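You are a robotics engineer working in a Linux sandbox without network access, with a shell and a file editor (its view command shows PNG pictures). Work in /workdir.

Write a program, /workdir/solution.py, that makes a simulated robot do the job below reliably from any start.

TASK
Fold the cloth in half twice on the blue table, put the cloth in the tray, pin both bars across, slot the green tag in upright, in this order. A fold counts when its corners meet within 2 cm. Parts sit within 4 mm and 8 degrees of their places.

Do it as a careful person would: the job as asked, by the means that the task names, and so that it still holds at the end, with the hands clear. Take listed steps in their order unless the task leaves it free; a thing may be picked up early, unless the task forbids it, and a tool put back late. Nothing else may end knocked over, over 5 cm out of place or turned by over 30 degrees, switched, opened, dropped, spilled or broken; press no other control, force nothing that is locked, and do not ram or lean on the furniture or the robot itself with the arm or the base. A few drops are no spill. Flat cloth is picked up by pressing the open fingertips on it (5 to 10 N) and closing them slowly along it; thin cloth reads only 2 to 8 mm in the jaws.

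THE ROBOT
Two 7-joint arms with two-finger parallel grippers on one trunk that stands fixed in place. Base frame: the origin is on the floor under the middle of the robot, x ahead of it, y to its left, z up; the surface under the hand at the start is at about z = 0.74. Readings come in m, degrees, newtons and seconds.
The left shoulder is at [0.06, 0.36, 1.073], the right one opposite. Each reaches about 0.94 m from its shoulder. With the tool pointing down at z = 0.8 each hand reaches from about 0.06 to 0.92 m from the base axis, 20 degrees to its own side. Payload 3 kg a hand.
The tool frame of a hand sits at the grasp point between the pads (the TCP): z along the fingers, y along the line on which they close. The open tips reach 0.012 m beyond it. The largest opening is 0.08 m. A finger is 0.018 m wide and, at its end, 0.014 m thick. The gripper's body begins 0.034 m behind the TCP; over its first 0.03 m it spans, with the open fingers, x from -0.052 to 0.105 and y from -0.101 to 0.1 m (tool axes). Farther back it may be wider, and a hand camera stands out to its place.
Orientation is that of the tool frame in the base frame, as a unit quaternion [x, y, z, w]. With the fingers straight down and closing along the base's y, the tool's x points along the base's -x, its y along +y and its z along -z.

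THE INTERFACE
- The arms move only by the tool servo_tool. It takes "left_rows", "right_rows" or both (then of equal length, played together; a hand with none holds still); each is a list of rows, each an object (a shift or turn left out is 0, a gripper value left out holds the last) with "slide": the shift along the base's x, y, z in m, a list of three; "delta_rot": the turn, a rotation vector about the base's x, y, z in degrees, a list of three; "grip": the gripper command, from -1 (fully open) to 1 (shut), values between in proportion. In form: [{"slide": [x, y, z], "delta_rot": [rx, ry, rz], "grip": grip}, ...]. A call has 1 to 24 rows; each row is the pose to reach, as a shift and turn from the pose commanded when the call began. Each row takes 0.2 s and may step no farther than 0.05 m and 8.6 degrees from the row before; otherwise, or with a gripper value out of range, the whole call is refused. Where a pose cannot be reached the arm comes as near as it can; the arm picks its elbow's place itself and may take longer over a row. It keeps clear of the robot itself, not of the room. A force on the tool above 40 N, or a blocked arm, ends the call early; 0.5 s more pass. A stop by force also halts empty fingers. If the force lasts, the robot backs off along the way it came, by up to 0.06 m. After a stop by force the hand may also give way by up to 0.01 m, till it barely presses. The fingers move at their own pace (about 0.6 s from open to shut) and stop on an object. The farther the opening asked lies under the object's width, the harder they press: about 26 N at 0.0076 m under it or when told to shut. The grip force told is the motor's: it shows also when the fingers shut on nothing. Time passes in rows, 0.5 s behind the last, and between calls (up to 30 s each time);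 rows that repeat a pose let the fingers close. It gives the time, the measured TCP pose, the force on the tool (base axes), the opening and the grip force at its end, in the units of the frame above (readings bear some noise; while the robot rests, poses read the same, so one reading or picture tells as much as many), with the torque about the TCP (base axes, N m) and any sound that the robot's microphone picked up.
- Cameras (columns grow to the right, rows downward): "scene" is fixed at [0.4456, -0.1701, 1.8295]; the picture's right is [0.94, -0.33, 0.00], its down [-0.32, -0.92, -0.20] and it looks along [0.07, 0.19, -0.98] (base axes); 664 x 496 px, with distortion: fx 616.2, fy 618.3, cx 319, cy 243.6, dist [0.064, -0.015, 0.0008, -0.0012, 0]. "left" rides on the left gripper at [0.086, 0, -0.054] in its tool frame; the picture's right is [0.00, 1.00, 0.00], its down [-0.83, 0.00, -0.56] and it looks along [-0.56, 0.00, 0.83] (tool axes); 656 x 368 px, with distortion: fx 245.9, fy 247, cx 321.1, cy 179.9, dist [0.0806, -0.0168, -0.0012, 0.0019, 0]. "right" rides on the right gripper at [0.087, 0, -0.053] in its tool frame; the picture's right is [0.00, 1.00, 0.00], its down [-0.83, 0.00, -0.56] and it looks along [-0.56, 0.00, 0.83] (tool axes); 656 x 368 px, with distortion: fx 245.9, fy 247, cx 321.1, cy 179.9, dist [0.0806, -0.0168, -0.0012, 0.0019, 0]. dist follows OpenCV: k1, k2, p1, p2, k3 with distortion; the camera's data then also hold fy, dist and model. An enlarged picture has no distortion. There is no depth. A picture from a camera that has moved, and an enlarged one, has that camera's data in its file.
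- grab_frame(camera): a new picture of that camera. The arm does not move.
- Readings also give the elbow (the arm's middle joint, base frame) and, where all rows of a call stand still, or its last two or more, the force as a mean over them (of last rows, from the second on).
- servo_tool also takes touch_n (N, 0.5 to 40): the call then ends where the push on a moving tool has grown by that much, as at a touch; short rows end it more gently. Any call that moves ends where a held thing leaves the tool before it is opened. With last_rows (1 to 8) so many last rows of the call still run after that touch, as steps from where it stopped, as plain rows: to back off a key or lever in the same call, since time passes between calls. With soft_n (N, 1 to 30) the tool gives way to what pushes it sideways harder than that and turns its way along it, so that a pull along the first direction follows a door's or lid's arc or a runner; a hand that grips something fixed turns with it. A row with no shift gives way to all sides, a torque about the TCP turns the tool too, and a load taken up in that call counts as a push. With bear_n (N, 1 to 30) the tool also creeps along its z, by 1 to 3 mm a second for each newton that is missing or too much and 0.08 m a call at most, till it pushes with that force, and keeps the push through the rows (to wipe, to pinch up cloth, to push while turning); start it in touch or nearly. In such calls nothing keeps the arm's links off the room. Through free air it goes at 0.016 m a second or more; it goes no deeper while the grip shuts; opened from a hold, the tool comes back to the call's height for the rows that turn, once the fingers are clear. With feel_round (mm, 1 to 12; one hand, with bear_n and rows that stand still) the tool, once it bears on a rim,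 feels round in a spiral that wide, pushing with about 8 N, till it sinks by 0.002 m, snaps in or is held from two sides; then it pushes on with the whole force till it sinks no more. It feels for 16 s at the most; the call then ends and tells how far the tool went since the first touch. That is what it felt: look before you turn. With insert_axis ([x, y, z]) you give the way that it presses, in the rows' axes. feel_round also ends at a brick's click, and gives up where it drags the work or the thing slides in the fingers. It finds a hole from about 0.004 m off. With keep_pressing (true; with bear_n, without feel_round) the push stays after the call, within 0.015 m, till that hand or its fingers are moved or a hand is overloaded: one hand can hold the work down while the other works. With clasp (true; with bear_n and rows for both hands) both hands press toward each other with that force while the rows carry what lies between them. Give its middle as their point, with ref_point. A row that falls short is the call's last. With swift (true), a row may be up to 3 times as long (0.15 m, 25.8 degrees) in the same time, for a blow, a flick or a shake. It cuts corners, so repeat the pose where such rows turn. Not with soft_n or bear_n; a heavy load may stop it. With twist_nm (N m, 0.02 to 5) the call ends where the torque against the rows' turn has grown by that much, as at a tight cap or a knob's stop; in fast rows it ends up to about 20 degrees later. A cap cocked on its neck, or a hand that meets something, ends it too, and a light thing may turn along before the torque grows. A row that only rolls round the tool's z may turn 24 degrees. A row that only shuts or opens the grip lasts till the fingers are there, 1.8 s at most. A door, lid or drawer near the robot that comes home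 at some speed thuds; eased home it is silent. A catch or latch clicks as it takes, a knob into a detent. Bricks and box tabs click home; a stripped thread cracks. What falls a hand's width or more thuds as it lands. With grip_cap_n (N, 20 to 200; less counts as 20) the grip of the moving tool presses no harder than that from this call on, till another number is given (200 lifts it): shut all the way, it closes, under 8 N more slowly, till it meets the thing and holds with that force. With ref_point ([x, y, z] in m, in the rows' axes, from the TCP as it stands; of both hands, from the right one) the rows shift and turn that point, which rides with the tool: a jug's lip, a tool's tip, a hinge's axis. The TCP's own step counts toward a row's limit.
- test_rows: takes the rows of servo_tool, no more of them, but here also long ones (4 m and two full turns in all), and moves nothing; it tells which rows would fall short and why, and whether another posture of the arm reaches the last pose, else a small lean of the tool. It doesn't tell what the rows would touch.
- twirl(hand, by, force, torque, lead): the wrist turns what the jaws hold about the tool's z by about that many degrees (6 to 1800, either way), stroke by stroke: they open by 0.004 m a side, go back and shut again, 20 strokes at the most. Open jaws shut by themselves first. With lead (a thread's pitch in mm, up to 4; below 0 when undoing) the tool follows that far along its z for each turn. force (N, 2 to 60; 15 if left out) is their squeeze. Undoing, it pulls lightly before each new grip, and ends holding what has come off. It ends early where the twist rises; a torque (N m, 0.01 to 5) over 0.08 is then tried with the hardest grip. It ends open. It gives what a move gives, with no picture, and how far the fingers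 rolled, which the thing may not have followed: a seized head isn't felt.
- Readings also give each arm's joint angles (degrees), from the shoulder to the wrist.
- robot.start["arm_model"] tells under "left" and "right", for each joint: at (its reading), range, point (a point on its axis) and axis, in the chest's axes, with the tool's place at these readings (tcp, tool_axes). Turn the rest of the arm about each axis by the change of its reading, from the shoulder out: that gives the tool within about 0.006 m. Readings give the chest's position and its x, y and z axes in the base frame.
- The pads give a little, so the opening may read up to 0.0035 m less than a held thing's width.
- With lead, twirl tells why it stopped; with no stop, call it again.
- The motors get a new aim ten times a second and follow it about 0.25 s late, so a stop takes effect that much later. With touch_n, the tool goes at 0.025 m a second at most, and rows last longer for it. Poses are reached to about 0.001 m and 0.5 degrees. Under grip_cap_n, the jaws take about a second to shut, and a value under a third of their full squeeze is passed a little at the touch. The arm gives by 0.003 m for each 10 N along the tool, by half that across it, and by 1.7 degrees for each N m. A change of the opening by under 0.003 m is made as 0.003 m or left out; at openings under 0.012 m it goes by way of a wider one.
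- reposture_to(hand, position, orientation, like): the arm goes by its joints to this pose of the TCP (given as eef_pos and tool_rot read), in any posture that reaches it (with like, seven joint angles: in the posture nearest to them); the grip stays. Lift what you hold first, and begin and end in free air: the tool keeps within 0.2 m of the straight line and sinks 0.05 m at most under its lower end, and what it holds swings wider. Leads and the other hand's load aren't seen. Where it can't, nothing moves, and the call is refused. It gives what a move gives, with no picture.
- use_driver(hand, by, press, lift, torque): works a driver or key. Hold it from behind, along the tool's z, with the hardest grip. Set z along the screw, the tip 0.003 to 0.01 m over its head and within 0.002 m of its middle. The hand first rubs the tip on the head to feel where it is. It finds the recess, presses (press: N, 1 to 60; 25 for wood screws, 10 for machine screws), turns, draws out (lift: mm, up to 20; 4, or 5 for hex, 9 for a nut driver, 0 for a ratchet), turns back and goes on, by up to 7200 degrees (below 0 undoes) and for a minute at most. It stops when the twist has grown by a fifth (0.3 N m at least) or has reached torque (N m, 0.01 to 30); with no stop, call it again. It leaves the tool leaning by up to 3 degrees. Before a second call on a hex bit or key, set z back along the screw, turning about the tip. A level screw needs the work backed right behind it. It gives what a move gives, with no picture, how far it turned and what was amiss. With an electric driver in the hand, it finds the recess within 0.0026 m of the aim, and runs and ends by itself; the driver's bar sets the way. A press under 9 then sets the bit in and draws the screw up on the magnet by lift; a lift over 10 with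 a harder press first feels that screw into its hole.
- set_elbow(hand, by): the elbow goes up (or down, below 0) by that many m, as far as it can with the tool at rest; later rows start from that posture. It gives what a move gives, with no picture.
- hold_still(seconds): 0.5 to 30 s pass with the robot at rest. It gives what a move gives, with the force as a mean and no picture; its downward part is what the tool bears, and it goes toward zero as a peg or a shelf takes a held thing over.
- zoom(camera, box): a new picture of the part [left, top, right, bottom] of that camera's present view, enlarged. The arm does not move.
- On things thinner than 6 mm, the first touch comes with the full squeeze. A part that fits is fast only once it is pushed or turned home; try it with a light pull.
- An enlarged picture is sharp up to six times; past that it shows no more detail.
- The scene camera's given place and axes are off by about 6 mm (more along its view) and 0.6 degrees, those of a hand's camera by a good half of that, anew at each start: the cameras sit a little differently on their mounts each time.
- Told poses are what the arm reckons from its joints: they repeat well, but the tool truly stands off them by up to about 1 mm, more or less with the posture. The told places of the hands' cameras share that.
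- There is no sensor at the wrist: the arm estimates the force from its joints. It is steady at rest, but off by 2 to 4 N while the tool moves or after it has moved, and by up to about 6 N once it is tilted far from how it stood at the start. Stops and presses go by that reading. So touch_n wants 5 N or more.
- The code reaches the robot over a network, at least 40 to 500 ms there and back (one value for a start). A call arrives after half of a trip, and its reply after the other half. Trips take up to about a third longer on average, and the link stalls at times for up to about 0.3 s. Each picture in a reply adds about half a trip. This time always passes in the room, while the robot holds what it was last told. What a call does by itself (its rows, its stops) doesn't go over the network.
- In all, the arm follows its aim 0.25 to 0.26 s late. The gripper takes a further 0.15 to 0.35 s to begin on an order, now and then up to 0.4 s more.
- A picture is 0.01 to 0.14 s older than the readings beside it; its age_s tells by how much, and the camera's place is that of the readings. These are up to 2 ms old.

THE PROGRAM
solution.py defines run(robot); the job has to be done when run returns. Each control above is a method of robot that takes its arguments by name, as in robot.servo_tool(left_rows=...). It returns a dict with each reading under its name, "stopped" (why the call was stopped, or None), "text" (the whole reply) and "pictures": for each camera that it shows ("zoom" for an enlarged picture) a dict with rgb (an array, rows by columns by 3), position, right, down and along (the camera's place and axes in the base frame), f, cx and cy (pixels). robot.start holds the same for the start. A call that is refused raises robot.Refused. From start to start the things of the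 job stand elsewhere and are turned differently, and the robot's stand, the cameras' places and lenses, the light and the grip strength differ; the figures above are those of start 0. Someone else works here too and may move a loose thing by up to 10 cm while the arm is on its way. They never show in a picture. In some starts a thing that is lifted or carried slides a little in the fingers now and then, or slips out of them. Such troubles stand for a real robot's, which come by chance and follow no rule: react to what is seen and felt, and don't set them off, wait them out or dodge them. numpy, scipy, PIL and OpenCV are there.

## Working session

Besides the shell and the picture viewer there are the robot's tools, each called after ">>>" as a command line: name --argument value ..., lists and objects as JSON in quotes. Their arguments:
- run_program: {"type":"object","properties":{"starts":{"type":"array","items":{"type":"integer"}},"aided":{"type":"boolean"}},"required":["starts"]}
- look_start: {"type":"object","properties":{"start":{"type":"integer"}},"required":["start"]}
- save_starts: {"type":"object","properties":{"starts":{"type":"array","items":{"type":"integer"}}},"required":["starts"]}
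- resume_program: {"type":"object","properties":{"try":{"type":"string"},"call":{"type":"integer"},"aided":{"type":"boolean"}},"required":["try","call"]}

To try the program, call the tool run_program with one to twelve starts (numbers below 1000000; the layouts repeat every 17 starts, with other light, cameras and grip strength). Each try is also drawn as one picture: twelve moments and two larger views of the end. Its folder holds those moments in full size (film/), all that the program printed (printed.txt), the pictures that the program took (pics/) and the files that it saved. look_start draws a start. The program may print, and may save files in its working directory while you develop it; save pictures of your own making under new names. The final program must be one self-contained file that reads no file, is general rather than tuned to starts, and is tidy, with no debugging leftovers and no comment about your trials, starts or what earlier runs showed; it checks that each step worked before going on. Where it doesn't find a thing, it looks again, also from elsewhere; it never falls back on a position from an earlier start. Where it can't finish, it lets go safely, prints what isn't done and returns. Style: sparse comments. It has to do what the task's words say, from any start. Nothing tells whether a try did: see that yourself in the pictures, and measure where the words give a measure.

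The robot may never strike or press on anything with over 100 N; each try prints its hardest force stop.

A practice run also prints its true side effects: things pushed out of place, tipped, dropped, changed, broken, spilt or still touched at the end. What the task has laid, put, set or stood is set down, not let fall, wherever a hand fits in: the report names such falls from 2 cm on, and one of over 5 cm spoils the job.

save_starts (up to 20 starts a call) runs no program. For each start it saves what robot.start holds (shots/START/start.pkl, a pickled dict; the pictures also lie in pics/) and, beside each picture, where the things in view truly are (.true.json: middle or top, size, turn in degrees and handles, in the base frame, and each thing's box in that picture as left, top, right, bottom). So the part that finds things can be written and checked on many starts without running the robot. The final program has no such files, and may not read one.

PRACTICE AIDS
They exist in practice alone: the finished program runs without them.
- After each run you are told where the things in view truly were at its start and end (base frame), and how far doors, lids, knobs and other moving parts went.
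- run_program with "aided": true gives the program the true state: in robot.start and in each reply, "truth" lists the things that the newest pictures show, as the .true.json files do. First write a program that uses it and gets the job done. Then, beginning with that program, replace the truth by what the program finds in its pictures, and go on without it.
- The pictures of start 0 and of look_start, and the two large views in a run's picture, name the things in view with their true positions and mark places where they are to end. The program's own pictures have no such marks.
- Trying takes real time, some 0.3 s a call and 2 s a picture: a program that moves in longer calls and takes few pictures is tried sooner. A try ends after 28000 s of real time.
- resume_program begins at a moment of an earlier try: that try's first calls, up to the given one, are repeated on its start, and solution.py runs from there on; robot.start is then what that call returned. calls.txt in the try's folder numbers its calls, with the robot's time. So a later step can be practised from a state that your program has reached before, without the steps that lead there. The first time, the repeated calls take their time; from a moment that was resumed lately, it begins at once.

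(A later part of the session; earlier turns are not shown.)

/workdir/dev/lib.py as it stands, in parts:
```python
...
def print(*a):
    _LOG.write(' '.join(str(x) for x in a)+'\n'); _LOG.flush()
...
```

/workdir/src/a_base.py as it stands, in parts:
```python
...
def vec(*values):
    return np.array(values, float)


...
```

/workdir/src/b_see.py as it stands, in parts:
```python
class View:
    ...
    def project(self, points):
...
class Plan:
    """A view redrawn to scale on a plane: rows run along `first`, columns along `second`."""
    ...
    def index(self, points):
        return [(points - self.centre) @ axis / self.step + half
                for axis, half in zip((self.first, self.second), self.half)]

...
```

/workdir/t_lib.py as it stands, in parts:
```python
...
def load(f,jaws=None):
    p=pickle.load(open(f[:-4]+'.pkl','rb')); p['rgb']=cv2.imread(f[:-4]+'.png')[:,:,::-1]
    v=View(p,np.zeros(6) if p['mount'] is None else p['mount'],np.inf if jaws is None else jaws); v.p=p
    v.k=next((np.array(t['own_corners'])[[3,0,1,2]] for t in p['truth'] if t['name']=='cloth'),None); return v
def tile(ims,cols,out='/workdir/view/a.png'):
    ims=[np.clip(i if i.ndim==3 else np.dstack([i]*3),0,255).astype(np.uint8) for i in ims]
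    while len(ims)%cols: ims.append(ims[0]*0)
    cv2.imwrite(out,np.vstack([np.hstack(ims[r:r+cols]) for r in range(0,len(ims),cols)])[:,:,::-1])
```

```bash
cd /workdir; cat src/e_job.py
```

```text
class Job:
    def __init__(self, robot):
        self.arms = Arms(robot)
        self.corner = self.cloth = self.tray = self.tag = self.rod = self.hanging = None
        self.bars = []
        self.offset = ROD_GRIP
        self.to_do = ["fold the cloth twice", "put it in the tray", "pin both bars", "slot the green tag"]

    def spot(self, x, y, z):
        """A place measured from the table's near right corner."""
        return level(self.corner + vec(x, y, 0), z)

    def attempt(self, step, *hands, tries=4):
        """Repeats a step till it works; after a mishap the hands let go and draw back."""
        for _ in range(tries):
            try:
                return step()
            except Mishap as mishap:
                trouble = mishap
                note("MISHAP", step.__name__, mishap)  # dbg
                self.arms.let_go(*hands)
        raise GiveUp(trouble)

    # Finding things

    def overviews(self, middle):
        """Wide views of the table: the scene camera's first, then the hands'."""
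        arms = self.arms
        arms.home(*HANDS)
        yield arms.view("scene")
        for hand, yaw, offset in (("right", 0, -0.1), ("left", 0, 0.15), ("right", 50, 0), ("left", -50, 0)):
            view = arms.look(hand, level(middle + offset * Y, TABLE), yaw, 10, 0.48)
            arms.home(hand)
            yield view

    def survey(self):
        middle = vec(0.6, 0, TABLE)
        for view in self.overviews(middle):
            self.corner = find_table(view) if self.corner is None else self.corner
            self.cloth = self.cloth or find_cloth(view, middle - 0.1 * Y, 0.25)
            self.tray = self.tray or find_tray(view, middle + 0.2 * Y, 0.25)
            check(self, "survey")  # dbg
            if self.corner is not None and self.cloth and self.tray:
                return
        raise GiveUp("the table, the cloth and the tray were not all found")

    def calibrate(self, hand):
        """Corrects the hand's camera by three views of the open cloth; gives the last, widest one."""
        arms, side = self.arms, SIDE[hand]
        for _ in range(3):
            middle = self.cloth[0]
            end = middle + side * 0.1 * Y
            views = [arms.look(hand, end, -160 * side, 0, 0.27), arms.look(hand, end, -90 * side, 10, 0.19),
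                     arms.look(hand, middle - 0.02 * X, 0, 8, 0.42)]
            self.cloth = find_cloth(views[-1], middle, 0.12) or self.cloth
            mount = find_mount(views, *self.cloth)
            note("mount", hand, mount is not None and (np.degrees(mount[:3]), mount[3:] * 1000))  # dbg
            if mount is not None:
                arms.mount[hand] = mount
                return views[-1]
        raise GiveUp(f"the {hand} camera could not be checked on the cloth")

    def prepare(self):
        self.survey()
        self.calibrate("left")
        self.arms.home("left")
        view = self.calibrate("right")
        corner = find_table(view)
        if corner is not None and np.linalg.norm(corner - self.corner) < 0.04:
            self.corner = corner
        self.bars = find_bars(view, self.spot(0.38, 0.2, TABLE), 0.2)
        green = find_green(view, self.spot(0.35, 0.35, TABLE), 0.25)
        self.tag = (self.spot(0.3, 0.35, TAG_TOP) if green is None else green.mean(0)), 90
        check(self, "survey")  # dbg

    def locate_tray(self, hand):
        for yaw, distance in ((90, 0.33), (90, 0.42), (30, 0.45)):
            for _ in range(2):
                guess = self.tray[0]
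                found = find_tray(self.arms.look(hand, guess, -SIDE[hand] * yaw, 5, distance), guess, 0.13)
                if not found:
                    break
                self.tray = found
                check(self, "tray")  # dbg
                if np.linalg.norm(found[0] - guess) < 0.03:
                    return
        raise GiveUp("the tray is not to be seen")

    def locate_bar(self, guess, yaw=0):
        """The middle and heading of the loose bar nearest to the guess; any other one is noted."""
        views = [(guess, yaw, 0.28), (guess, yaw, 0.42), (guess, 60, 0.36),
                 (self.spot(0.25, 0.2, TABLE), 0, 0.45), (self.spot(0.25, 0.5, TABLE), 50, 0.45)]
        for target, yaw, distance in views:
            for _ in range(2):
                view = self.arms.look("right", target, yaw, 5, distance, width=0.08)
                loose = [bar for bar in find_bars(view, target, 0.2) if gap_to(bar[0], self.tray, TRAY) > 0]
                if not loose:
                    break
                nearest, *others = sorted(loose, key=lambda bar: np.linalg.norm(bar[0] - guess))
                self.bars = others or [bar for bar in self.bars if np.linalg.norm(bar[0] - nearest[0]) > 0.03]
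                bar = refine_bar(view, *nearest)
                if bar and np.linalg.norm(bar[0] - target) < 0.05 and distance < 0.3:
                    check(self, "bar", *bar)  # dbg
                    return bar
                target, distance = nearest[0], 0.28
        raise GiveUp("a bar is not to be seen")

    def cloth_ends(self, width):
        """Brings each hand over its end of the flat cloth; gives the middles of those ends."""
        arms = self.arms
        for _ in range(4):
            middle, yaw = self.cloth
            along = heading(yaw + 90)
            for hand in HANDS:
                arms.rise(hand, 0.85)
            arms.move({hand: (level(middle + SIDE[hand] * 0.15 * along, 0.86), opposed(hand, yaw + 90, 5))
                       for hand in HANDS}, width=0.08, rest=1)
            views = {hand: arms.view(hand) for hand in HANDS}
            ends = {hand: find_cloth_end(views[hand], middle + SIDE[hand] * CLOTH[1] / 2 * along,
                                         SIDE[hand] * along, width) for hand in HANDS}
            check(self, "ends", ends)  # dbg
            if all(end is not None for end in ends.values()):
                self.cloth = (ends["left"] + ends["right"]) / 2, bearing(ends["left"] - ends["right"]) - 90
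                return ends
            arms.home("left")
            self.cloth = find_cloth(arms.look("right", middle, 0, 8, 0.42), middle, 0.15, width) or self.cloth
        raise GiveUp("the cloth does not lie as it should")

    # Handling the bars

    def choose_grip(self, middle, course):
        """How far short of a bar's middle the fingers have room, and the hand's turn there."""
        along, upright, options = heading(course), facing(course, BAR_PITCH), []
        for offset in (ROD_GRIP, 0.1, 0.06, 0.03, 0, -0.03, -0.06, -0.09):
            point = level(middle - offset * along, BAR_GRIP)
            tips = [point + side * 0.023 * heading(course + 90) for side in (-1, 1)]
            room = min([0.009, gap_to(self.tag[0], (point, course), (0.19, 0.24))]
                       + [gap_to(tip, bar, BAR) for tip in tips for bar in self.bars])
            turn = leaning("right", point, upright, point, along, 25)[1]
            options.append((-room, round((turn * upright.inv()).magnitude(), 2), offset, turn))
        return min(options, key=lambda option: option[:2])[1:]

    def close_on_bar(self, point, turn, width):
        arms = self.arms
        arms.rise("right", point[2] + 0.07)
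        arms.go("right", point + 0.07 * Z, turn, width=width)
        arms.go("right", point + 0.025 * Z, step=0.015)
        if arms.go("right", point, step=0.005, touch_n=9) and arms.aim["right"][0][2] > point[2] + 0.004:
            raise Mishap("the fingers met something above the bar")
        arms.grip(["right"], [0], grip_cap_n=200)
        if abs(arms.width("right") - BAR[1]) > 0.004:
            raise Mishap("the bar was missed")

    def bar_slide(self):
        """How far the held bar lies ahead of its place in the right hand, judged by its near hole."""
        position, turn = self.arms.pose("right")
        frame = turn * facing(0, BAR_PITCH).inv()
        expected = position + frame.apply(vec(self.offset - HOLE, 0, TABLE + BAR_HEIGHT - BAR_GRIP))
        hole = find_hole(self.arms.view("right", fingers=False), expected, frame.apply(X), frame.apply(Y))
        note("in hand", None if hole is None else frame.inv().apply(hole - expected) * 1000)  # dbg
        check(self, "held", "right")  # dbg
        return np.inf if hole is None else (hole - expected) @ frame.apply(X)

    def set_bar_down(self, middle, course):
        """Carries the held bar low over the table, and lays it with its middle at the given place."""
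        arms = self.arms
        position, turn = arms.aim["right"]
        point = level(middle - self.offset * heading(course), BAR_GRIP)
        self.bars.insert(0, (level(middle, TABLE + BAR_HEIGHT), course))
        turn = spin(Z, course - yaw_of(turn)) * turn
        arms.go("right", level(self.spot(0.16, 0.2, 0), position[2] + 0.06), turn, step=0.03)
        arms.go("right", level(point, position[2]), step=0.03)
        arms.go("right", point + 0.03 * Z, step=0.02)
        arms.go("right", point, step=0.005, touch_n=9)
        arms.grip(["right"], [0.04])
        arms.rise("right", 0.86)

    def take_bar(self):
        """Lifts a loose bar squarely by its right end; one that lies awkwardly is first moved into the open."""
        arms, clearing = self.arms, self.spot(0.1, 0.21, TABLE)
        for _ in range(3):
            guess = min((bar[0] for bar in self.bars), key=lambda middle: middle[0], default=self.spot(0.38, 0.2, TABLE))
            middle, course = self.locate_bar(guess)
            course = 70 + wrap(course - 70, 180)
            lean, self.offset, turn = self.choose_grip(middle, course)
            note("grip", lean, self.offset)  # dbg
            square = lean == 0 and self.offset >= ROD_GRIP
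            try:
                self.close_on_bar(level(middle - self.offset * heading(course), BAR_GRIP + 0.02 * lean), turn, 0.033)
                if square:
                    slide = self.bar_slide()
                    if abs(slide) > 0.008:
                        raise Mishap("the bar was moved")
                    self.offset += slide
                arms.shift(["right"], 0.04 * Z, step=0.01)
            except Mishap:
                self.bars.insert(0, (middle, course))
                raise
            if square:
                return
            self.set_bar_down(clearing, 90)
        raise Mishap("the bar cannot be gripped squarely")

    # The first fold

    def check_cloth_held(self):
        if not all(0.001 < self.arms.width(hand) < 0.012 for hand in HANDS):
            raise Mishap("the cloth is not in both hands")

    def pinch_midline(self):
        arms = self.arms
        ends, course = self.cloth_ends(CLOTH[0]), self.cloth[1] + 90
        arms.move({hand: (level(ends[hand] - SIDE[hand] * 0.03 * heading(course), TABLE + 0.022),
                          opposed(hand, course, 5)) for hand in HANDS}, step=0.025, width=0.04)
        for hand in HANDS:
            arms.shift([hand], -0.014 * Z, step=0.002, touch_n=5)
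        arms.grip(HANDS, [0.04, 0.04, *np.linspace(0.04, 0, 9), 0, 0], bear_n=5, grip_cap_n=40)
        self.check_cloth_held()
        arms.shift(HANDS, 0.13 * Z, step=0.012)
        self.check_cloth_held()

    def pinch_fold(self):
        """Takes the folded strip up again by its fold."""
        arms = self.arms
        ends, yaw = self.cloth_ends(CLOTH[0] / 2), self.cloth[1]
        grasps = {hand: (level(ends[hand] - 0.043 * heading(yaw) - SIDE[hand] * 0.033 * heading(yaw + 90), TABLE + 0.0155),
                         opposed(hand, yaw + 90, 5)) for hand in HANDS}
        arms.move({hand: (position + 0.06 * Z, turn) for hand, (position, turn) in grasps.items()}, width=0.05)
        arms.move(grasps, step=0.02)
        arms.grip(HANDS, [*np.linspace(0.05, 0, 7), 0, 0], grip_cap_n=40)
        self.check_cloth_held()
        arms.trace(HANDS, [0.1 * t * X + 0.125 * (1 - (1 - t) ** 1.3) * Z for t in np.linspace(0.1, 1, 10)], 0.013)
        self.check_cloth_held()
        way = arms.aim["left"][0] - arms.aim["right"][0]
        slack = (CLOTH[1] - 0.066) * unit(way) - way
        if slack @ way > 0.002:
            arms.move({hand: (position + SIDE[hand] * 0.45 * slack, turn) for hand, (position, turn) in arms.aim.items()}, step=0.01)

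    def drape(self, place, height):
        """Carries the cloth hanging by its fold to a place, and lays it from there, trailing the hems so that none curls."""
        arms, paths = self.arms, {}
        start = level(place, TABLE + 0.128)
        arms.swing(HANDS, arms.between(), start + 0.012 * Z, 90 - bearing(arms.aim["left"][0] - arms.between()), pace=3)
        flat(self, "hang1")  # dbg
        chain = [vec(0, 0, -0.012), vec(-0.045, 0, -0.026), vec(-0.08, 0, -0.037), vec(-0.15, 0, height - start[2] - 0.012)]
        for hand, (position, _) in arms.aim.items():
            paths[hand] = [(*leaning(hand, point, opposed(hand, 90, 5), point), None) for point in position + walk(chain, 0.01)]
        self.cloth = place - 0.1 * X, 0
        arms.play({h: p[:5] for h, p in paths.items()}); flat(self, "d1"); arms.play({h: p[5:10] for h, p in paths.items()}); flat(self, "d2"); paths = {h: p[10:] for h, p in paths.items()}  # dbg
        arms.play(paths)
        arms.grip(HANDS, [0.04, 0.04])
        arms.shift(HANDS, 0.1 * Z, step=0.025)
        strip(self, "draped")  # dbg

    def fold_lengthwise(self):
        self.pinch_midline()
        self.drape(self.spot(0.33, 0.22, TABLE), TABLE + 0.02)

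    # The second fold

    def lay_out_rod(self):
        """Lays a bar across the table's near edge, to fold the strip over."""
        self.arms.home("left")
        self.take_bar()
        place = self.spot(0.045, 0.22, TABLE + BAR_HEIGHT)
        self.set_bar_down(place, 0)
        self.arms.shift(["right"], 0.12 * X)
        self.arms.raise_elbow("right")
        middle, course = self.locate_bar(place)
        self.rod = middle, wrap(course, 180)
        if np.linalg.norm(middle - place) > 0.015 or abs(self.rod[1]) > 3:
            self.bars.insert(0, self.rod)
            raise Mishap("the bar does not lie where it was put")

    def drape_over_rod(self):
        self.pinch_fold()
        self.drape(self.rod[0] + vec(EDGE - 0.045, -ROD_LEAD, 0), TABLE + 0.022)
        self.cloth_ends(CLOTH[0] / 2)
        lead = (self.rod[0] - self.cloth[0]) @ heading(self.rod[1] + 90)
        note("REL lead", round(lead * 1000, 1), "x", round((self.cloth[0] - self.rod[0])[0] * 1000, 1), "yaw", round(self.cloth[1] - self.rod[1], 1))  # dbg
        if abs(lead - ROD_LEAD) > 0.006:
            raise Mishap("the strip does not lie right over the bar")

    def rod_axes(self):
        """The way the held rod points, and the way that the cloth is laid down across it."""
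        course = yaw_of(self.arms.aim["right"][1])
        return heading(course), heading(course - 90)

    def clamp(self):
        """Measures the longer leg of the hanging cloth; then the left hand grips the rod through the cloth."""
        arms = self.arms
        position, (along, _) = arms.aim["right"][0], self.rod_axes()
        point = position + SPAN * along - 0.002 * Z
        arms.go("left", point + 0.03 * Z + 0.09 * along, facing(bearing(-along), BAR_PITCH), width=0.06, rest=2)
        arms.zoom("left", [240, 90, 400, 230])
        say(self, "A")  # dbg
        arms.go("left", point + 0.03 * Z)
        arms.go("left", point, step=0.02, rest=2)
        arms.zoom("left", [240, 10, 400, 150])
        say(self, "B")  # dbg
        self.leg = position[2] - corners(self)[0][1:3, 2].mean()
        arms.grip(["left"], [0.04, 0.032, 0.028, 0], grip_cap_n=40)
        say(self, "hang")  # dbg

    def lift_rod(self):
        """Lifts the rod with the strip hanging over it, and turns it so that the left hand can reach its tip."""
        arms = self.arms
        middle, course = self.rod
        self.offset = ROD_GRIP
        point, turn = level(middle - ROD_GRIP * heading(course), BAR_GRIP + 0.001), facing(course, BAR_PITCH)
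        arms.home("left")
        arms.go("right", level(point + 0.16 * X, 0.9), turn, width=0.04)
        arms.raise_elbow("right")
        self.close_on_bar(point, turn, 0.04)
        if abs(self.bar_slide()) > 0.008:
            raise Mishap("the rod was moved")
        arms.go("right", level(point, 0.965), step=0.012)
        arms.swing(["right"], point, point + 0.12 * X, 0)
        arms.raise_elbow("right")
        say(self, "lifted")  # dbg
        arms.swing(["right"], arms.aim["right"][0], self.spot(0.08, 0.13, 0.965), 90 - course, pace=5)
        say(self, "turned")  # dbg
        self.clamp()

    def hang_on_rod(self):
        """Gets the strip to hang over a rod that both hands hold; after a mishap it is laid aside, to begin again."""
        for _ in range(4):
            self.attempt(self.lay_out_rod, "right")
            self.attempt(self.drape_over_rod, *HANDS)
            try:
                return self.lift_rod()
            except Mishap as mishap:
                note("MISHAP lift_rod", mishap)  # dbg
                self.arms.let_go(*HANDS)
            self.bars.insert(0, self.rod)
            self.attempt(self.lay_strip_aside, *HANDS)
        raise GiveUp("the strip could not be lifted on the rod")

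    def lay_strip_aside(self):
        self.pinch_fold()
        self.drape(self.spot(0.33, 0.22, TABLE), TABLE + 0.022)

    def lay(self, floor):
        """Lays the hanging cloth down: the longer leg is trailed till it lies flat, and the other set on it."""
        arms = self.arms
        along, ahead = self.rod_axes()
        arms.zoom("left", [240, 10, 400, 150])
        say(self, "C")  # dbg
        k = corners(self)[0]
        back = k[[0, 3]][np.argmax(k[[0, 3]] @ along)] - arms.between()
        touch = (floor + self.leg - arms.between()[2]) * Z
        arms.trace(HANDS, [touch + 0.009 * Z, touch + 0.04 * ahead - 0.011 * Z, touch + 0.07 * ahead - 0.019 * Z])
        miss = (k[1:3] @ along).max() * along - arms.between() - back
        for _ in range(3):
            side = np.clip(miss @ along / 0.4, -0.03, 0.03) * along
            arms.trace(HANDS, [side + 0.012 * ahead, side - 0.018 * ahead], 0.01)
            arms.zoom("left", [240, 10, 400, 150])
            say(self, "hover")  # dbg
            k = corners(self)[0]
            miss = (k[1:3] @ along).max() * along + (k[1:3] @ ahead).min() * ahead - arms.between() - back
            if abs(miss @ along) < 0.003:
                break
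            arms.shift(HANDS, 0.02 * ahead, step=0.01)
            miss -= 0.02 * ahead
        over = (miss @ ahead + 0.002) * ahead
        short = LEGS - self.leg
        land = over + (floor + short - arms.between()[2]) * Z
        arms.trace(HANDS, [over, land, land + 0.015 * (ahead - Z), level(land + (short - 0.075) * ahead, 0.812 - arms.between()[2])])
        say(self, "laid")  # dbg

    def fold_crosswise(self):
        arms = self.arms
        self.lay(TABLE)
        arms.trace(HANDS, [vec(0.012, 0, -0.03), vec(0.016, 0, -0.049)])
        say(self, "down")  # dbg
        arms.grip(["left"], [0.05])
        arms.go("left", arms.aim["left"][0] + vec(0, 0.03, 0.1))
        arms.look("left", level(arms.aim["right"][0] + vec(-0.11, EDGE, 0), TABLE), -90, 0, 0.2)
        say(self, "TABLE")  # dbg

    def take_up_again(self):
        arms = self.arms
        position, turn = arms.aim["right"]
        self.locate_tray("left")
        arms.go("left", level(position + vec(-0.13, SPAN + 0.1, 0), 0.995), facing(-90, BAR_PITCH))
        arms.go("right", level(position + 0.04 * X, 0.765), spin(Y, 27) * turn, step=0.006)
        say(self, "pushed")  # dbg
        arms.trace(["right"], [vec(x, 0, z - 0.765) for x, z in ((0.01, 0.79), (-0.03, 0.85), (-0.09, 0.92), (-0.13, 0.96))])
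        arms.go("right", level(arms.aim["right"][0] - 0.02 * X, 0.965), turn, step=0.015)
        self.clamp()

    def put_in_tray(self):
        arms = self.arms
        middle, yaw = self.tray
        goal = level(middle + spin(Z, yaw).apply(vec(-0.095, 0.065 - EDGE, 0)), 0.985)
        arms.swing(HANDS, arms.aim["right"][0], goal, yaw + 90 - yaw_of(arms.aim["right"][1]))
        self.lay(TABLE + 0.004)
        arms.grip(["left"], [0.05])
        arms.go("left", arms.aim["left"][0] + vec(0, 0.03, 0.1))
        arms.look("left", level(middle + vec(-0.05, 0.05, 0), TABLE), -90, 0, 0.2)
        say(self, "free")  # dbg
        arms.shift(["right"], -0.19 * self.rod_axes()[0], step=0.012)
        arms.look("left", level(middle, TABLE), -90, 5, 0.25)
        say(self, "TRAY")  # dbg
        self.locate_tray("left")
        arms.home("left")

    # Pinning and tagging

    def push_home(self, hand, seat, turn):
        """Lowers the held part into its seat, feeling round for it if it lands on a rim."""
        arms = self.arms
        for _ in range(2):
            position = arms.aim[hand][0]
            arms.go(hand, level(position, seat[2] - 0.004), turn, step=0.003, touch_n=7)
            note("seat", (arms.aim[hand][0] - seat) * 1000)  # dbg
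            if arms.aim[hand][0][2] < seat[2] + 0.004:
                return True
            with suppress(Mishap):
                arms.grip([hand], [None, None], bear_n=8, feel_round=6)
        return False

    def pin_held_bar(self, pins):
        arms = self.arms
        middle, yaw = self.tray
        middle, course = middle + pins * heading(yaw), yaw + 90
        seat = level(middle - self.offset * heading(course), BAR_GRIP + RIM - TABLE)
        turn = facing(course, BAR_PITCH)
        arms.rise("right", seat[2] + 0.045)
        arms.go("right", seat + 0.045 * Z, turn)
        arms.go("right", seat + 0.03 * Z, step=0.01, rest=2)
        slide = self.bar_slide()
        self.push_home("right", seat, turn)
        arms.grip(["right"], [0.034, 0.034])
        view = arms.look("right", level(middle, RIM), course, 5, 0.25, width=0.08)
        bar = refine_bar(view, level(middle, RIM + BAR_HEIGHT), course)
        note("REL pinned", bar and ((bar[0] - middle) * 1000, bar[1] - course))  # dbg

    def pin_bars(self):
        self.pin_held_bar(PINS[0])
        self.attempt(self.take_bar, "right")
        self.pin_held_bar(PINS[1])

    def slot_tag(self):
        arms = self.arms
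        pocket = lambda: self.tray[0] + POCKET * heading(self.tray[1])
        hand = min(HANDS, key=lambda h: max(stretch(h, level(p, TAG_GRIP), facing(0)) for p in (self.tag[0], pocket())))
        side = -SIDE[hand]
        arms.home(*HANDS)
        self.locate_tray(hand)
        for yaw, distance in ((0, 0.2), (0, 0.32)):
            found = find_tag(arms.look(hand, self.tag[0], yaw, -5, distance), self.tag[0])
            if found:
                break
        self.tag = found
        check(self, "tag")  # dbg
        top, course = self.tag
        turn = facing(90 * side + wrap(course - 90, 180))
        arms.go(hand, top + 0.05 * Z, turn, width=0.03)
        arms.go(hand, level(top, TAG_GRIP), step=0.005, touch_n=8)
        arms.grip([hand], [0.012, 0], grip_cap_n=200)
        arms.view(hand)
        arms.shift([hand], 0.07 * Z, step=0.008)
        turn = facing(self.tray[1] + 90 * side)
        arms.go(hand, level(pocket(), TAG_GRIP + 0.07), turn)
        arms.go(hand, level(pocket(), TAG_GRIP + 0.04), step=0.01, rest=2)
        arms.view(hand)
        check(self, "held", hand)  # dbg
        self.push_home(hand, level(pocket(), TAG_GRIP - 0.001), turn)
        arms.grip([hand], [0.024, 0.024])
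        found = find_tag(arms.look(hand, level(pocket(), TAG_TOP), 0, -5, 0.2), pocket())
        note("REL slotted", found and ((found[0] - pocket()) * 1000, found[1]))  # dbg
```

```bash
cd /workdir; cat src/c_find.py; cat t_lib.py t_tip.py; cat dev/x0.py dev/x1.py; cat lg.sh res.sh last.sh
```

```text
def cloth_cover(plan):
    """1 on the cloth, white and stripes alike, and 0 on the table."""
    blue, table = plan.rgb[..., 2], table_colour(plan)[2]
    white = np.percentile(blue[plan.seen], 97) if plan.seen.any() else 255
    cover = ramp(blue, 0.7 * table + 0.3 * white, 0.4 * table + 0.6 * white + 1)
    return cover * (contrast(plan.rgb, 2, 0) > -0.1)


def find_table(view):
    """The blue table's near right corner."""
    def shape(a, b):
        d = np.maximum(-a, -b) / 0.008
        return -d * np.exp(-d * d)

    plan = Plan(view, vec(0.4, -0.33, TABLE), (0.3, 0.35), 0.003)
    place, _, score = plan.match(blueness(plan.rgb), shape, 0.2, [0])
    return place if score > 0.2 else None


def find_cloth(view, near, reach, width=CLOTH[0]):
    """The middle and the turn of the cloth, lying open or as a strip of that width."""
    plan = Plan(view, level(near, TABLE + 0.002), np.array(CLOTH) / 2 + reach + 0.03, 0.003)
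    cover = plan.blur(cloth_cover(plan), 0.003)
    place, yaw, score = plan.match(cover, edge_shape((width, CLOTH[1]), 0.02), 0.26, range(-30, 31, 2))
    return (place, yaw) if score > 0.25 else None


def find_cloth_end(view, near, outward, width):
    """The middle of a short edge of the flat cloth, if it is as wide as it should be."""
    plan = Plan(view, level(near, TABLE + 0.002), (0.07, width / 2 + 0.04), 0.0005, outward)
    cover = (plan.blur(cloth_cover(plan), 0.001) > 0.5).astype(np.uint8)
    labels = cv2.connectedComponents(cv2.morphologyEx(cover, cv2.MORPH_CLOSE, np.ones((21, 21))))[1]
    cover = (labels > 0) & (labels == labels[20, plan.half[1]])
    rows, columns = np.nonzero(cv2.morphologyEx(cover.astype(np.uint8), cv2.MORPH_OPEN, np.ones((13, 13))))
    corners = []
    for side in (-1, 1):
        column = plan.half[1] + side * width / 2 / plan.step
        reach = rows + side * columns
        if not len(reach):
            return None
        tip = reach > reach.max() - 0.008 / plan.step
        corner = rows[tip].max(), side * (side * columns[tip]).max()
        if np.hypot(corner[0] - plan.half[0], corner[1] - column) > 0.05 / plan.step or not plan.seen[corner]:
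            return None
        corners.append(plan.at(*corner))
    note("  end width", round(np.linalg.norm(corners[0] - corners[1]) * 1000))  # dbg
    return (corners[0] + corners[1]) / 2 if abs(np.linalg.norm(corners[0] - corners[1]) - width) < 0.015 else None


def find_tray(view, near, reach):
    """The middle of the tray's rim and its turn: first by its grey outline, then by the rim's bright line."""
    def rim_line(a, b):
        return np.exp(-(outside(a, b, TRAY) / 0.002) ** 2) * ((np.abs(a) < 0.11) | (np.abs(b) < 0.085))

    def misfit(pose):
        points = place + vec(pose[0], pose[1], 0) + spin(Z, yaw + pose[2]).apply(rim * (1 + pose[3]))
        return 1 - map_coordinates(lines, plan.index(points), order=1)

    plan = Plan(view, level(near, RIM), np.array(TRAY) / 2 + reach + 0.02, 0.002)
    tint = contrast(plan.rgb, 2, 0) / max(contrast(table_colour(plan), 2, 0), 0.05)
    grey = (1 - ramp(tint, 0.35, 0.75)) * (1 - cloth_cover(plan))
    place, yaw, score = plan.match(grey - 0.5, edge_shape(TRAY, 0.008), 0.18, range(-36, 37, 2))
    if score < 0.14:
        return None
    s0 = score  # dbg
    plan = Plan(view, place, np.array(TRAY) / 2 + 0.02, 0.001, heading(yaw))
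    light = np.log(plan.rgb[..., 0] + plan.rgb[..., 1] + 10)
    lines = np.clip(plan.blur(light, 0.001) - plan.blur(light, 0.003), -0.1, 0.1) * 10
    place, yaw, score = plan.match(lines, rim_line, 0.145, np.arange(-2, 2.1, 0.5))
    if score < 0.25:
        return None
    t = np.linspace(-0.42, 0.42, 80)
    rim = np.concatenate([np.c_[a + 0 * t, b + 0 * t, 0 * t] for a, b in ((t, 0.5), (t, -0.5), (0.5, t), (-0.5, t))])
    rim *= (*TRAY, 0)
    pose = least_squares(misfit, np.zeros(4), x_scale=(0.001, 0.001, 0.5, 0.01)).x
    note("tray", round(s0, 2), round(score, 2), pose * (1000, 1000, 1, 100))  # dbg
    return place + vec(pose[0], pose[1], 0), yaw + pose[2]


def find_bars(view, near, reach):
    """The middles and headings of the bars that lie flat on the table."""
    plan = Plan(view, level(near, TABLE + BAR_HEIGHT), (reach + 0.13,) * 2, 0.003)
    yellow, bars = yellowness(plan.rgb), []
    for _ in range(2):
        place, yaw, score = plan.match(yellow, edge_shape(BAR, 0.012), 0.15, range(0, 180, 3))
        if score < 0.17:
            break
        yellow[gap_to(plan.points, (place, yaw), BAR) < 0.004] = 0
        bars.append((place, yaw))
        note("bar", round(score, 2))  # dbg
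    return bars


def find_hole(view, near, axis=X, across=None):
    """The middle of a bar's hole, in the plane of its top face."""
    def shape(a, b):
        r = np.hypot(a, b)
        ring, disc = (r > 0.0055) & (r < 0.009), r < 0.0045
        return ring / ring.sum() - disc / disc.sum()

    plan = Plan(view, near, (0.026, 0.02), 0.00025, axis, across)
    paint = plan.rgb[..., 0] - 0.5 * plan.rgb[..., 2]
    place, _, score = plan.match(ramp(paint / max(np.percentile(paint, 90), 60), 0.5, 0.8), shape, 0.009, [0])
    note("  hole score", round(score, 2))  # dbg
    return place if score > 0.27 else None


def refine_bar(view, middle, course):
    """A bar's middle and heading by its two holes."""
    first, second = (find_hole(view, middle + end * HOLE * heading(course), heading(course)) for end in (-1, 1))
    if first is None or second is None or abs(np.linalg.norm(second - first) - 2 * HOLE) > 0.007:
        return None
    return (first + second) / 2, bearing(second - first)


def find_green(view, near, reach, step=0.002):
    """The outline of the largest green patch, in the plane of the tag's top edge."""
    plan = Plan(view, level(near, TAG_TOP), (reach + 0.04,) * 2, step)
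    green = ((plan.blur(greenness(plan.rgb), step) > 0.5) & plan.seen).astype(np.uint8)
    outlines = cv2.findContours(green, cv2.RETR_EXTERNAL, cv2.CHAIN_APPROX_NONE)[0]
    hull = max((cv2.convexHull(outline) for outline in outlines), key=cv2.contourArea, default=None)
    if hull is None or cv2.contourArea(hull) * step ** 2 < 1e-4:
        return None
    return plan.at(*hull[:, 0, ::-1].T)


def find_tag(view, near):
    """The middle and heading of the upright green tag's top edge, seen slantwise from one face."""
    ring = find_green(view, near, 0.04, 0.0004)
    if ring is None:
        return None
    away, sides = unit(level(ring.mean(0) - view.eye, 0)), []
    for a, b in permutations(ring, 2):
        beyond = np.cross(Z, unit(b - a))
        if abs(np.linalg.norm(b - a) - TAG[0]) < 0.005 and beyond @ away > 0.3 and ((ring - a) @ beyond).max() < 0.002:
            sides.append((np.linalg.norm(b - a), (a + b) / 2 - 0.001 * beyond, bearing(b - a)))
    return max(sides, key=lambda side: side[0])[1:] if sides else None
import os,pickle,sys,glob
src="".join(open('/workdir/src/'+f).read() for f in ('a_base.py','b_see.py','c_find.py'))
def note(*a): pass
exec(src)
np.set_printoptions(precision=1,suppress=True,linewidth=200)
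def load(f,jaws=None):
    p=pickle.load(open(f[:-4]+'.pkl','rb')); p['rgb']=cv2.imread(f[:-4]+'.png')[:,:,::-1]
    v=View(p,np.zeros(6) if p['mount'] is None else p['mount'],np.inf if jaws is None else jaws); v.p=p
    v.k=next((np.array(t['own_corners'])[[3,0,1,2]] for t in p['truth'] if t['name']=='cloth'),None); return v
def tile(ims,cols,out='/workdir/view/a.png'):
    ims=[np.clip(i if i.ndim==3 else np.dstack([i]*3),0,255).astype(np.uint8) for i in ims]
    while len(ims)%cols: ims.append(ims[0]*0)
    cv2.imwrite(out,np.vstack([np.hstack(ims[r:r+cols]) for r in range(0,len(ims),cols)])[:,:,::-1])
exec(open('t_lib.py').read())
ims=[]
for f in ['079_start2/018','079_start2/019','079_start2/021','079_start2/024','079_start2/025','079_start8/018','079_start8/022','079_start8/028']:
    v=load('runs/'+f+'_lz.png'); r,q=v.p['poses']['right']; along=heading(yaw_of(q)); c=level(r+0.195*along,v.k[2,2])
    pl=Plan(v,c,(0.04,0.05),0.0004,-along); rgb=pl.rgb.copy()
    for k in v.k:
        ray=k-v.eye; h=v.eye+ray*(c[2]-v.eye[2])/ray[2]; i,j=pl.index(h); cv2.circle(rgb,(int(j),int(i)),6,(255,0,0),1)
    b=pl.blur(pl.rgb,0.0004)
    ims+=[rgb,128+600*(contrast(b,2,0)-0.1),128+1200*(contrast(b,2,1)-0.05)]
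    print(f,v.rgb.shape,v.p['f'])
tile(ims,6)


def restore(robot):
    import glob
    robot = Counted(robot); job = Job(robot)
    f = min(glob.glob(ckey(robot.start).split("_")[0] + "_*"), key=lambda f: np.abs(np.array(f[:-4].split("_")[1:], float) - np.array(ckey(robot.start)[:-4].split("_")[1:], float)).sum())
    name, state, arms = pickle.load(open(f, "rb")); job.__dict__.update(state); job.arms.__dict__.update(arms); note("RESUMED", name)
    return job
def tips(job, name, pic=True, floor=TABLE):
    if pic: k, t = corners(job)
    else:
        t = [t for t in job.arms.reading["truth"] if t["name"] == "cloth"][0]; k = np.array(t["own_corners"])
    k = k[[3, 0, 1, 2]]; r = job.arms.pose("right")[0]; h = job.hanging["right"][0]
    gap = max(np.linalg.norm(k[i] - k[j]) for i in range(4) for j in range(i)) * 1000
    f = lambda a: " ".join("%4.0f" % (x * 1000) for x in a)
    note("REL %-7s" % name, "rod", f([r[0] - h[0], r[1] - h[1], r[2] - floor]), "| x", f(k[:, 0] - h[0]), "| u", f(k[:, 1] - h[1]), "| z", f(k[:, 2] - floor), "| GAP %.0f" % gap, "p%d" % _S["n"] if pic else "")
    return k
def path(job, *pts, step=0.012, floor=TABLE):
    """points (x, h) or (x, y, h) in mm, from the hanging place and the floor"""
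    arms = job.arms; m = (job.hanging["left"][0] + job.hanging["right"][0]) / 2
    pts = [(p[0], 0, p[1]) if len(p) == 2 else p for p in pts]
    arms.trace(HANDS, [vec(m[0] + x / 1000, m[1] + y / 1000, floor + h / 1000) - arms.between() for x, y, h in pts], step)
def up(job):
    arms = job.arms
    arms.move({hand: (position + vec(0.09, 0, -0.085), turn) for hand, (position, turn) in job.hanging.items()}, step=0.016)
    arms.move(job.hanging, step=0.016, rest=3)
def run(robot):
    job = restore(robot); T = lambda n, p=False: tips(job, n, p)
    T("hang", True)
    def trial(name, *legs):
        note("REL", name)
        for leg in legs:
            path(job, *leg); T("")
        up(job); T("hang")
    trial("back then side", [(0, 0, 186), (40, 0, 166), (70, 0, 165)], [(50, 0, 158)], [(50, 10, 158)], [(50, 20, 158)], [(50, 30, 158)], [(50, 40, 158)], [(65, 40, 158)], [(65, 40, 153), (80, 40, 138)], [(145, 40, 72)])
    trial("back then side -", [(0, 0, 186), (40, 0, 166), (70, 0, 165)], [(50, 0, 158)], [(50, -10, 158)], [(50, -20, 158)], [(50, -40, 158)], [(50, -20, 158)], [(50, 0, 158)], [(50, 20, 158)])
    trial("side with taut", [(0, 0, 186), (40, 0, 166), (70, 0, 158)], [(75, 10, 158)], [(80, 20, 158)], [(85, 30, 158)], [(60, 30, 158)], [(70, 30, 153), (85, 30, 138)], [(150, 30, 72)])
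#!/bin/bash
# lg.sh runprefix [regex]
for d in /workdir/runs/$1*; do echo "== $(basename $d)"; grep -E "${2:-REL|STEP|MISHAP|CRASH|Mishap|GiveUp|Error|STOP [^s]|limit|left the}" $d/log.txt | sed 's/np.float64//g;s/array//g;s/  */ /g' | cut -c1-${W:-170}; done
#!/bin/bash
for d in $(ls -d /workdir/runs/* | tail -${1:-1}); do echo $d; grep -E "${2:-PARAMS|REL|real}" $d/log.txt | cut -c1-220; done
#!/bin/bash
# usage: last.sh cols [glob] [run]
d=$(ls -d /workdir/runs/${3}* | tail -1); echo $d; cd $d
python3 /workdir/mont.py /workdir/view/a.png ${1:-3} ${2:-[0-9]*.png}
```

```bash
cd /workdir; ./lg.sh 079 "REL|STEP|pic .*z|MISHAP|CRASH"; ls runs/079_start8
```

```text
== 079_start2
 0.0 STEP prepare call 0
 38.7 STEP fold_lengthwise call 18
 78.1 REL draped L [ 3. 9. -2.] R [-4. 8. -1.] from rod None top 0.757
 78.1 STEP hang_on_rod call 33
 154.8 REL draped L [-2. 15. -2.] R [-26. 17. -4.] from rod [104. -17. -14.] top 0.771
 156.4 REL lead 17.5 x 49.9 yaw -3.0
 186.9 REL lifted x -21 -10 8 25 | u 199 195 186 193 | L 132 150 176 186 | GAP 71 top 0.977 p17
 195.1 REL turned x -21 -10 8 25 | u 198 196 186 193 | L 132 150 178 186 | GAP 71 top 0.977 p17
 199.4 pic 018_lz
 199.4 REL A x -21 -11 8 25 | u 199 196 187 193 | L 133 151 178 186 | GAP 71 top 0.977 p18
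 204.2 pic 019_lz
 204.2 REL B x -21 -10 8 25 | u 199 196 187 193 | L 133 151 178 187 | GAP 71 top 0.977 p19
 207.9 REL hang x -29 -22 3 27 | u 200 196 188 193 | L 131 151 176 186 | GAP 80 top 0.978 p19
 207.9 STEP fold_crosswise call 92
 207.9 pic 020_lz
 207.9 REL C x -29 -22 4 27 | u 200 196 188 193 | L 131 151 177 187 | GAP 80 top 0.978 p20
 215.4 pic 021_lz
 215.4 REL hover x -31 -29 1 16 | u 199 194 190 199 | L 131 150 163 163 | GAP 57 top 0.918 p21
 219.5 REL laid x -96 -96 -107 -91 | u 193 195 187 199 | L 65 67 66 70 | GAP 20 top 0.826 p21
 221.4 REL down x -102 -105 -116 -100 | u 199 204 197 208 | L 17 19 18 22 | GAP 20 top 0.786 p21
 228.3 REL TABLE x -104 -105 -115 -100 | u 200 204 196 207 | L 17 19 18 22 | GAP 19 top 0.787 p22
 228.3 STEP take_up_again call 104
 239.3 REL pushed x -109 -110 -121 -105 | u 203 208 200 211 | L 18 20 19 23 | GAP 20 top 0.791 p23
 247.9 pic 024_lz
 247.9 REL A x -23 -22 9 22 | u 206 199 193 191 | L 132 152 179 189 | GAP 74 top 0.975 p24
 251.7 pic 025_lz
 251.7 REL B x -23 -23 9 22 | u 206 199 193 191 | L 132 152 179 189 | GAP 74 top 0.975 p25
 259.2 REL hang x -24 -23 4 19 | u 207 199 193 190 | L 132 152 178 189 | GAP 73 top 0.975 p25
 259.2 STEP put_in_tray call 118
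 274.8 CRASH on.py", line 1009, in put_in_tray
== 079_start8
 0.0 STEP prepare call 0
 38.3 STEP fold_lengthwise call 18
 87.1 REL draped L [ 3. 8. -2.] R [-4. 9. -1.] from rod None top 0.757
 87.1 STEP hang_on_rod call 33
 164.5 REL draped L [ 5. 8. -2.] R [-3. 8. -1.] from rod [121. -14. -14.] top 0.771
 165.9 REL lead 14.9 x 57.5 yaw -0.2
 195.6 REL lifted x -28 -24 17 27 | u 204 200 192 204 | L 153 168 195 200 | GAP 72 top 0.967 p17
 203.5 REL turned x -26 -24 18 28 | u 211 208 198 209 | L 155 170 197 202 | GAP 72 top 0.965 p17
 208.3 pic 018_lz
 208.3 REL A x -26 -24 18 28 | u 211 208 198 209 | L 155 170 197 202 | GAP 72 top 0.965 p18
 211.9 pic 019_lz
 211.9 REL B x -26 -24 18 28 | u 211 208 198 209 | L 155 170 197 202 | GAP 72 top 0.965 p19
 214.8 REL hang x -30 -24 16 24 | u 211 208 199 210 | L 155 172 196 200 | GAP 70 top 0.964 p19
 214.8 STEP fold_crosswise call 92
 214.8 pic 020_lz
 214.8 REL C x -27 -23 15 25 | u 211 207 199 210 | L 155 172 196 200 | GAP 69 top 0.964 p20
 221.4 pic 021_lz
 221.4 REL hover x -25 -25 -15 -7 | u 205 198 186 198 | L 157 177 180 180 | GAP 31 top 0.923 p21
 225.5 pic 022_lz
 225.5 REL hover x -25 -23 2 13 | u 205 198 194 209 | L 158 178 180 180 | GAP 44 top 0.922 p22
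 230.6 REL laid x -63 -76 -88 -77 | u 206 203 193 209 | L 68 70 70 73 | GAP 28 top 0.819 p22
 232.7 REL down x -75 -88 -100 -89 | u 209 207 196 212 | L 17 19 19 22 | GAP 28 top 0.791 p22
 239.8 REL TABLE x -75 -89 -100 -89 | u 208 206 196 212 | L 18 20 20 23 | GAP 28 top 0.794 p23
 239.8 STEP take_up_again call 107
 251.7 REL pushed x -109 -123 -133 -124 | u 200 196 184 202 | L 20 22 22 25 | GAP 29 top 0.79 p24
 259.9 pic 025_lz
 259.9 REL A x -24 -23 10 19 | u 209 198 199 195 | L 135 156 185 198 | GAP 78 top 0.971 p25
 263.6 pic 026_lz
 263.6 REL B x -24 -23 10 19 | u 208 197 198 195 | L 135 156 185 198 | GAP 77 top 0.97 p26
 266.8 REL hang x -28 -25 7 18 | u 209 198 202 198 | L 136 157 183 196 | GAP 76 top 0.972 p26
 266.8 STEP put_in_tray call 121
 275.4 pic 027_lz
 275.4 REL C x -31 -26 5 17 | u 209 198 200 197 | L 137 158 184 198 | GAP 79 top 0.991 p27
 281.1 pic 028_lz
 281.1 REL hover x -33 -28 4 13 | u 210 199 204 211 | L 137 158 173 173 | GAP 58 top 0.924 p28
 286.1 REL laid x -89 -82 -97 -89 | u 201 200 204 211 | L 66 67 67 70 | GAP 15 top 0.822 p28
 290.7 REL free x -91 -84 -99 -91 | u 201 199 203 211 | L 66 67 67 70 | GAP 16 top 0.822 p29
 298.5 REL TRAY x -90 -82 -98 -90 | u 391 390 394 401 | L 64 65 65 68 | GAP 16 top 0.813 p30
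 305.6 STEP pin_bars call 140
001_s.pkl
001_s.png
002_l.pkl
002_l.png
003_l.pkl
003_l.png
004_l.pkl
004_l.png
005_r.pkl
005_r.png
006_r.pkl
006_r.png
007_r.pkl
007_r.png
008_l.pkl
008_l.png
009_r.pkl
009_r.png
010_r.pkl
010_r.png
011_r.pkl
011_r.png
012_r.pkl
012_r.png
013_l.pkl
013_l.png
014_r.pkl
014_r.png
015_l.pkl
015_l.png
016_r.pkl
016_r.png
017_r.pkl
017_r.png
018_lz.pkl
018_lz.png
019_lz.pkl
019_lz.png
020_lz.pkl
020_lz.png
021_lz.pkl
021_lz.png
022_lz.pkl
022_lz.png
023_l.pkl
023_l.png
024_l.pkl
024_l.png
025_lz.pkl
025_lz.png
026_lz.pkl
026_lz.png
027_lz.pkl
027_lz.png
028_lz.pkl
028_lz.png
029_l.pkl
029_l.png
030_l.pkl
030_l.png
031_l.pkl
031_l.png
calls.txt
film
film.png
log.txt
pics
printed.txt
solution.py
```

```bash
cd /workdir; cat > t_tip2.py <<'E'
exec(open('t_lib.py').read())
ims=[]
for f in ['079_start2/018','079_start2/019','079_start2/020','079_start2/021','079_start8/018','079_start8/019','079_start8/020','079_start8/022','079_start8/025','079_start8/026','079_start8/027','079_start8/028']:
    v=load('runs/'+f+'_lz.png'); rgb=v.rgb.copy()
    u,w=v.project(v.k)
    for a,b,c in zip(u,w,[(255,0,0),(255,255,0),(0,255,0),(255,0,255)]): cv2.circle(rgb,(int(a),int(b)),5,c,1)
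    print(rgb.shape,v.p['f']); ims.append(cv2.resize(rgb,(480,420),interpolation=cv2.INTER_AREA))
tile(ims,4)
E
python3 t_tip2.py
```

```text
(373, 656, 3) 663.6
(373, 656, 3) 684.5
(373, 656, 3) 684.5
(373, 656, 3) 684.5
(373, 656, 3) 663.6
(373, 656, 3) 684.5
(373, 656, 3) 684.5
(373, 656, 3) 684.5
(373, 656, 3) 663.6
(373, 656, 3) 684.5
(373, 656, 3) 684.5
(373, 656, 3) 684.5
```

View /workdir/view/a.png

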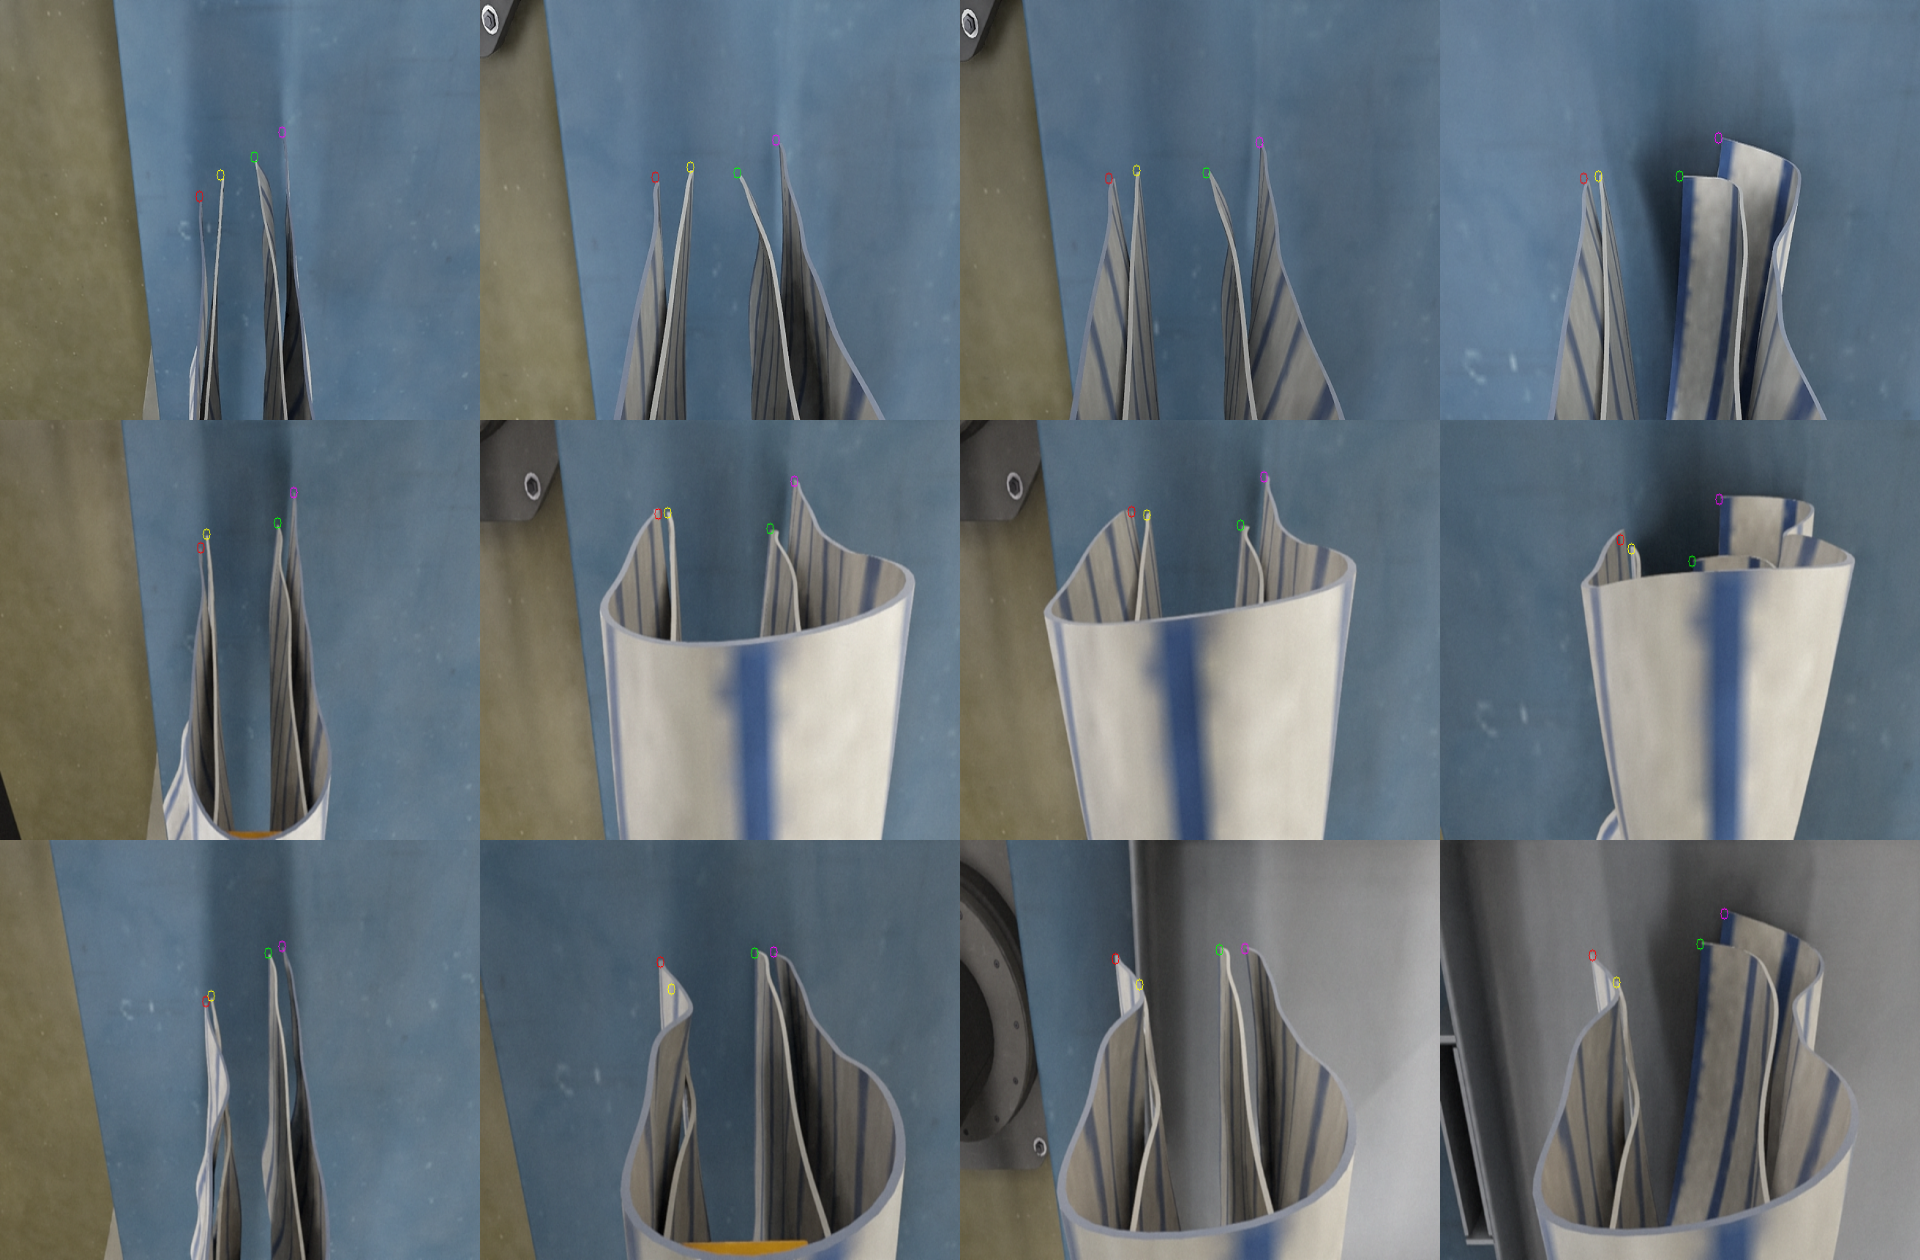

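```bash
cd /workdir; cat > t_tip2.py <<'E'
exec(open('t_lib.py').read())
ims=[]
for f in ['079_start2/022_l','079_start8/023_l','079_start8/029_l','079_start8/030_l']:
    v=load('runs/'+f+'.png'); c=v.k.mean(0)
    pl=Plan(v,c+vec(0.03,-0.03,0),(0.06,0.07),0.0003,-Y); rgb=pl.rgb.copy()
    i,j=pl.index(v.k)
    for a,b,c in zip(j,i,[(255,0,0),(255,255,0),(0,255,0),(255,0,255)]): cv2.circle(rgb,(int(a),int(b)),3,c,1)
    ims.append(rgb)
tile(ims,4)
E
python3 t_tip2.py
```

```text
(no output)
```

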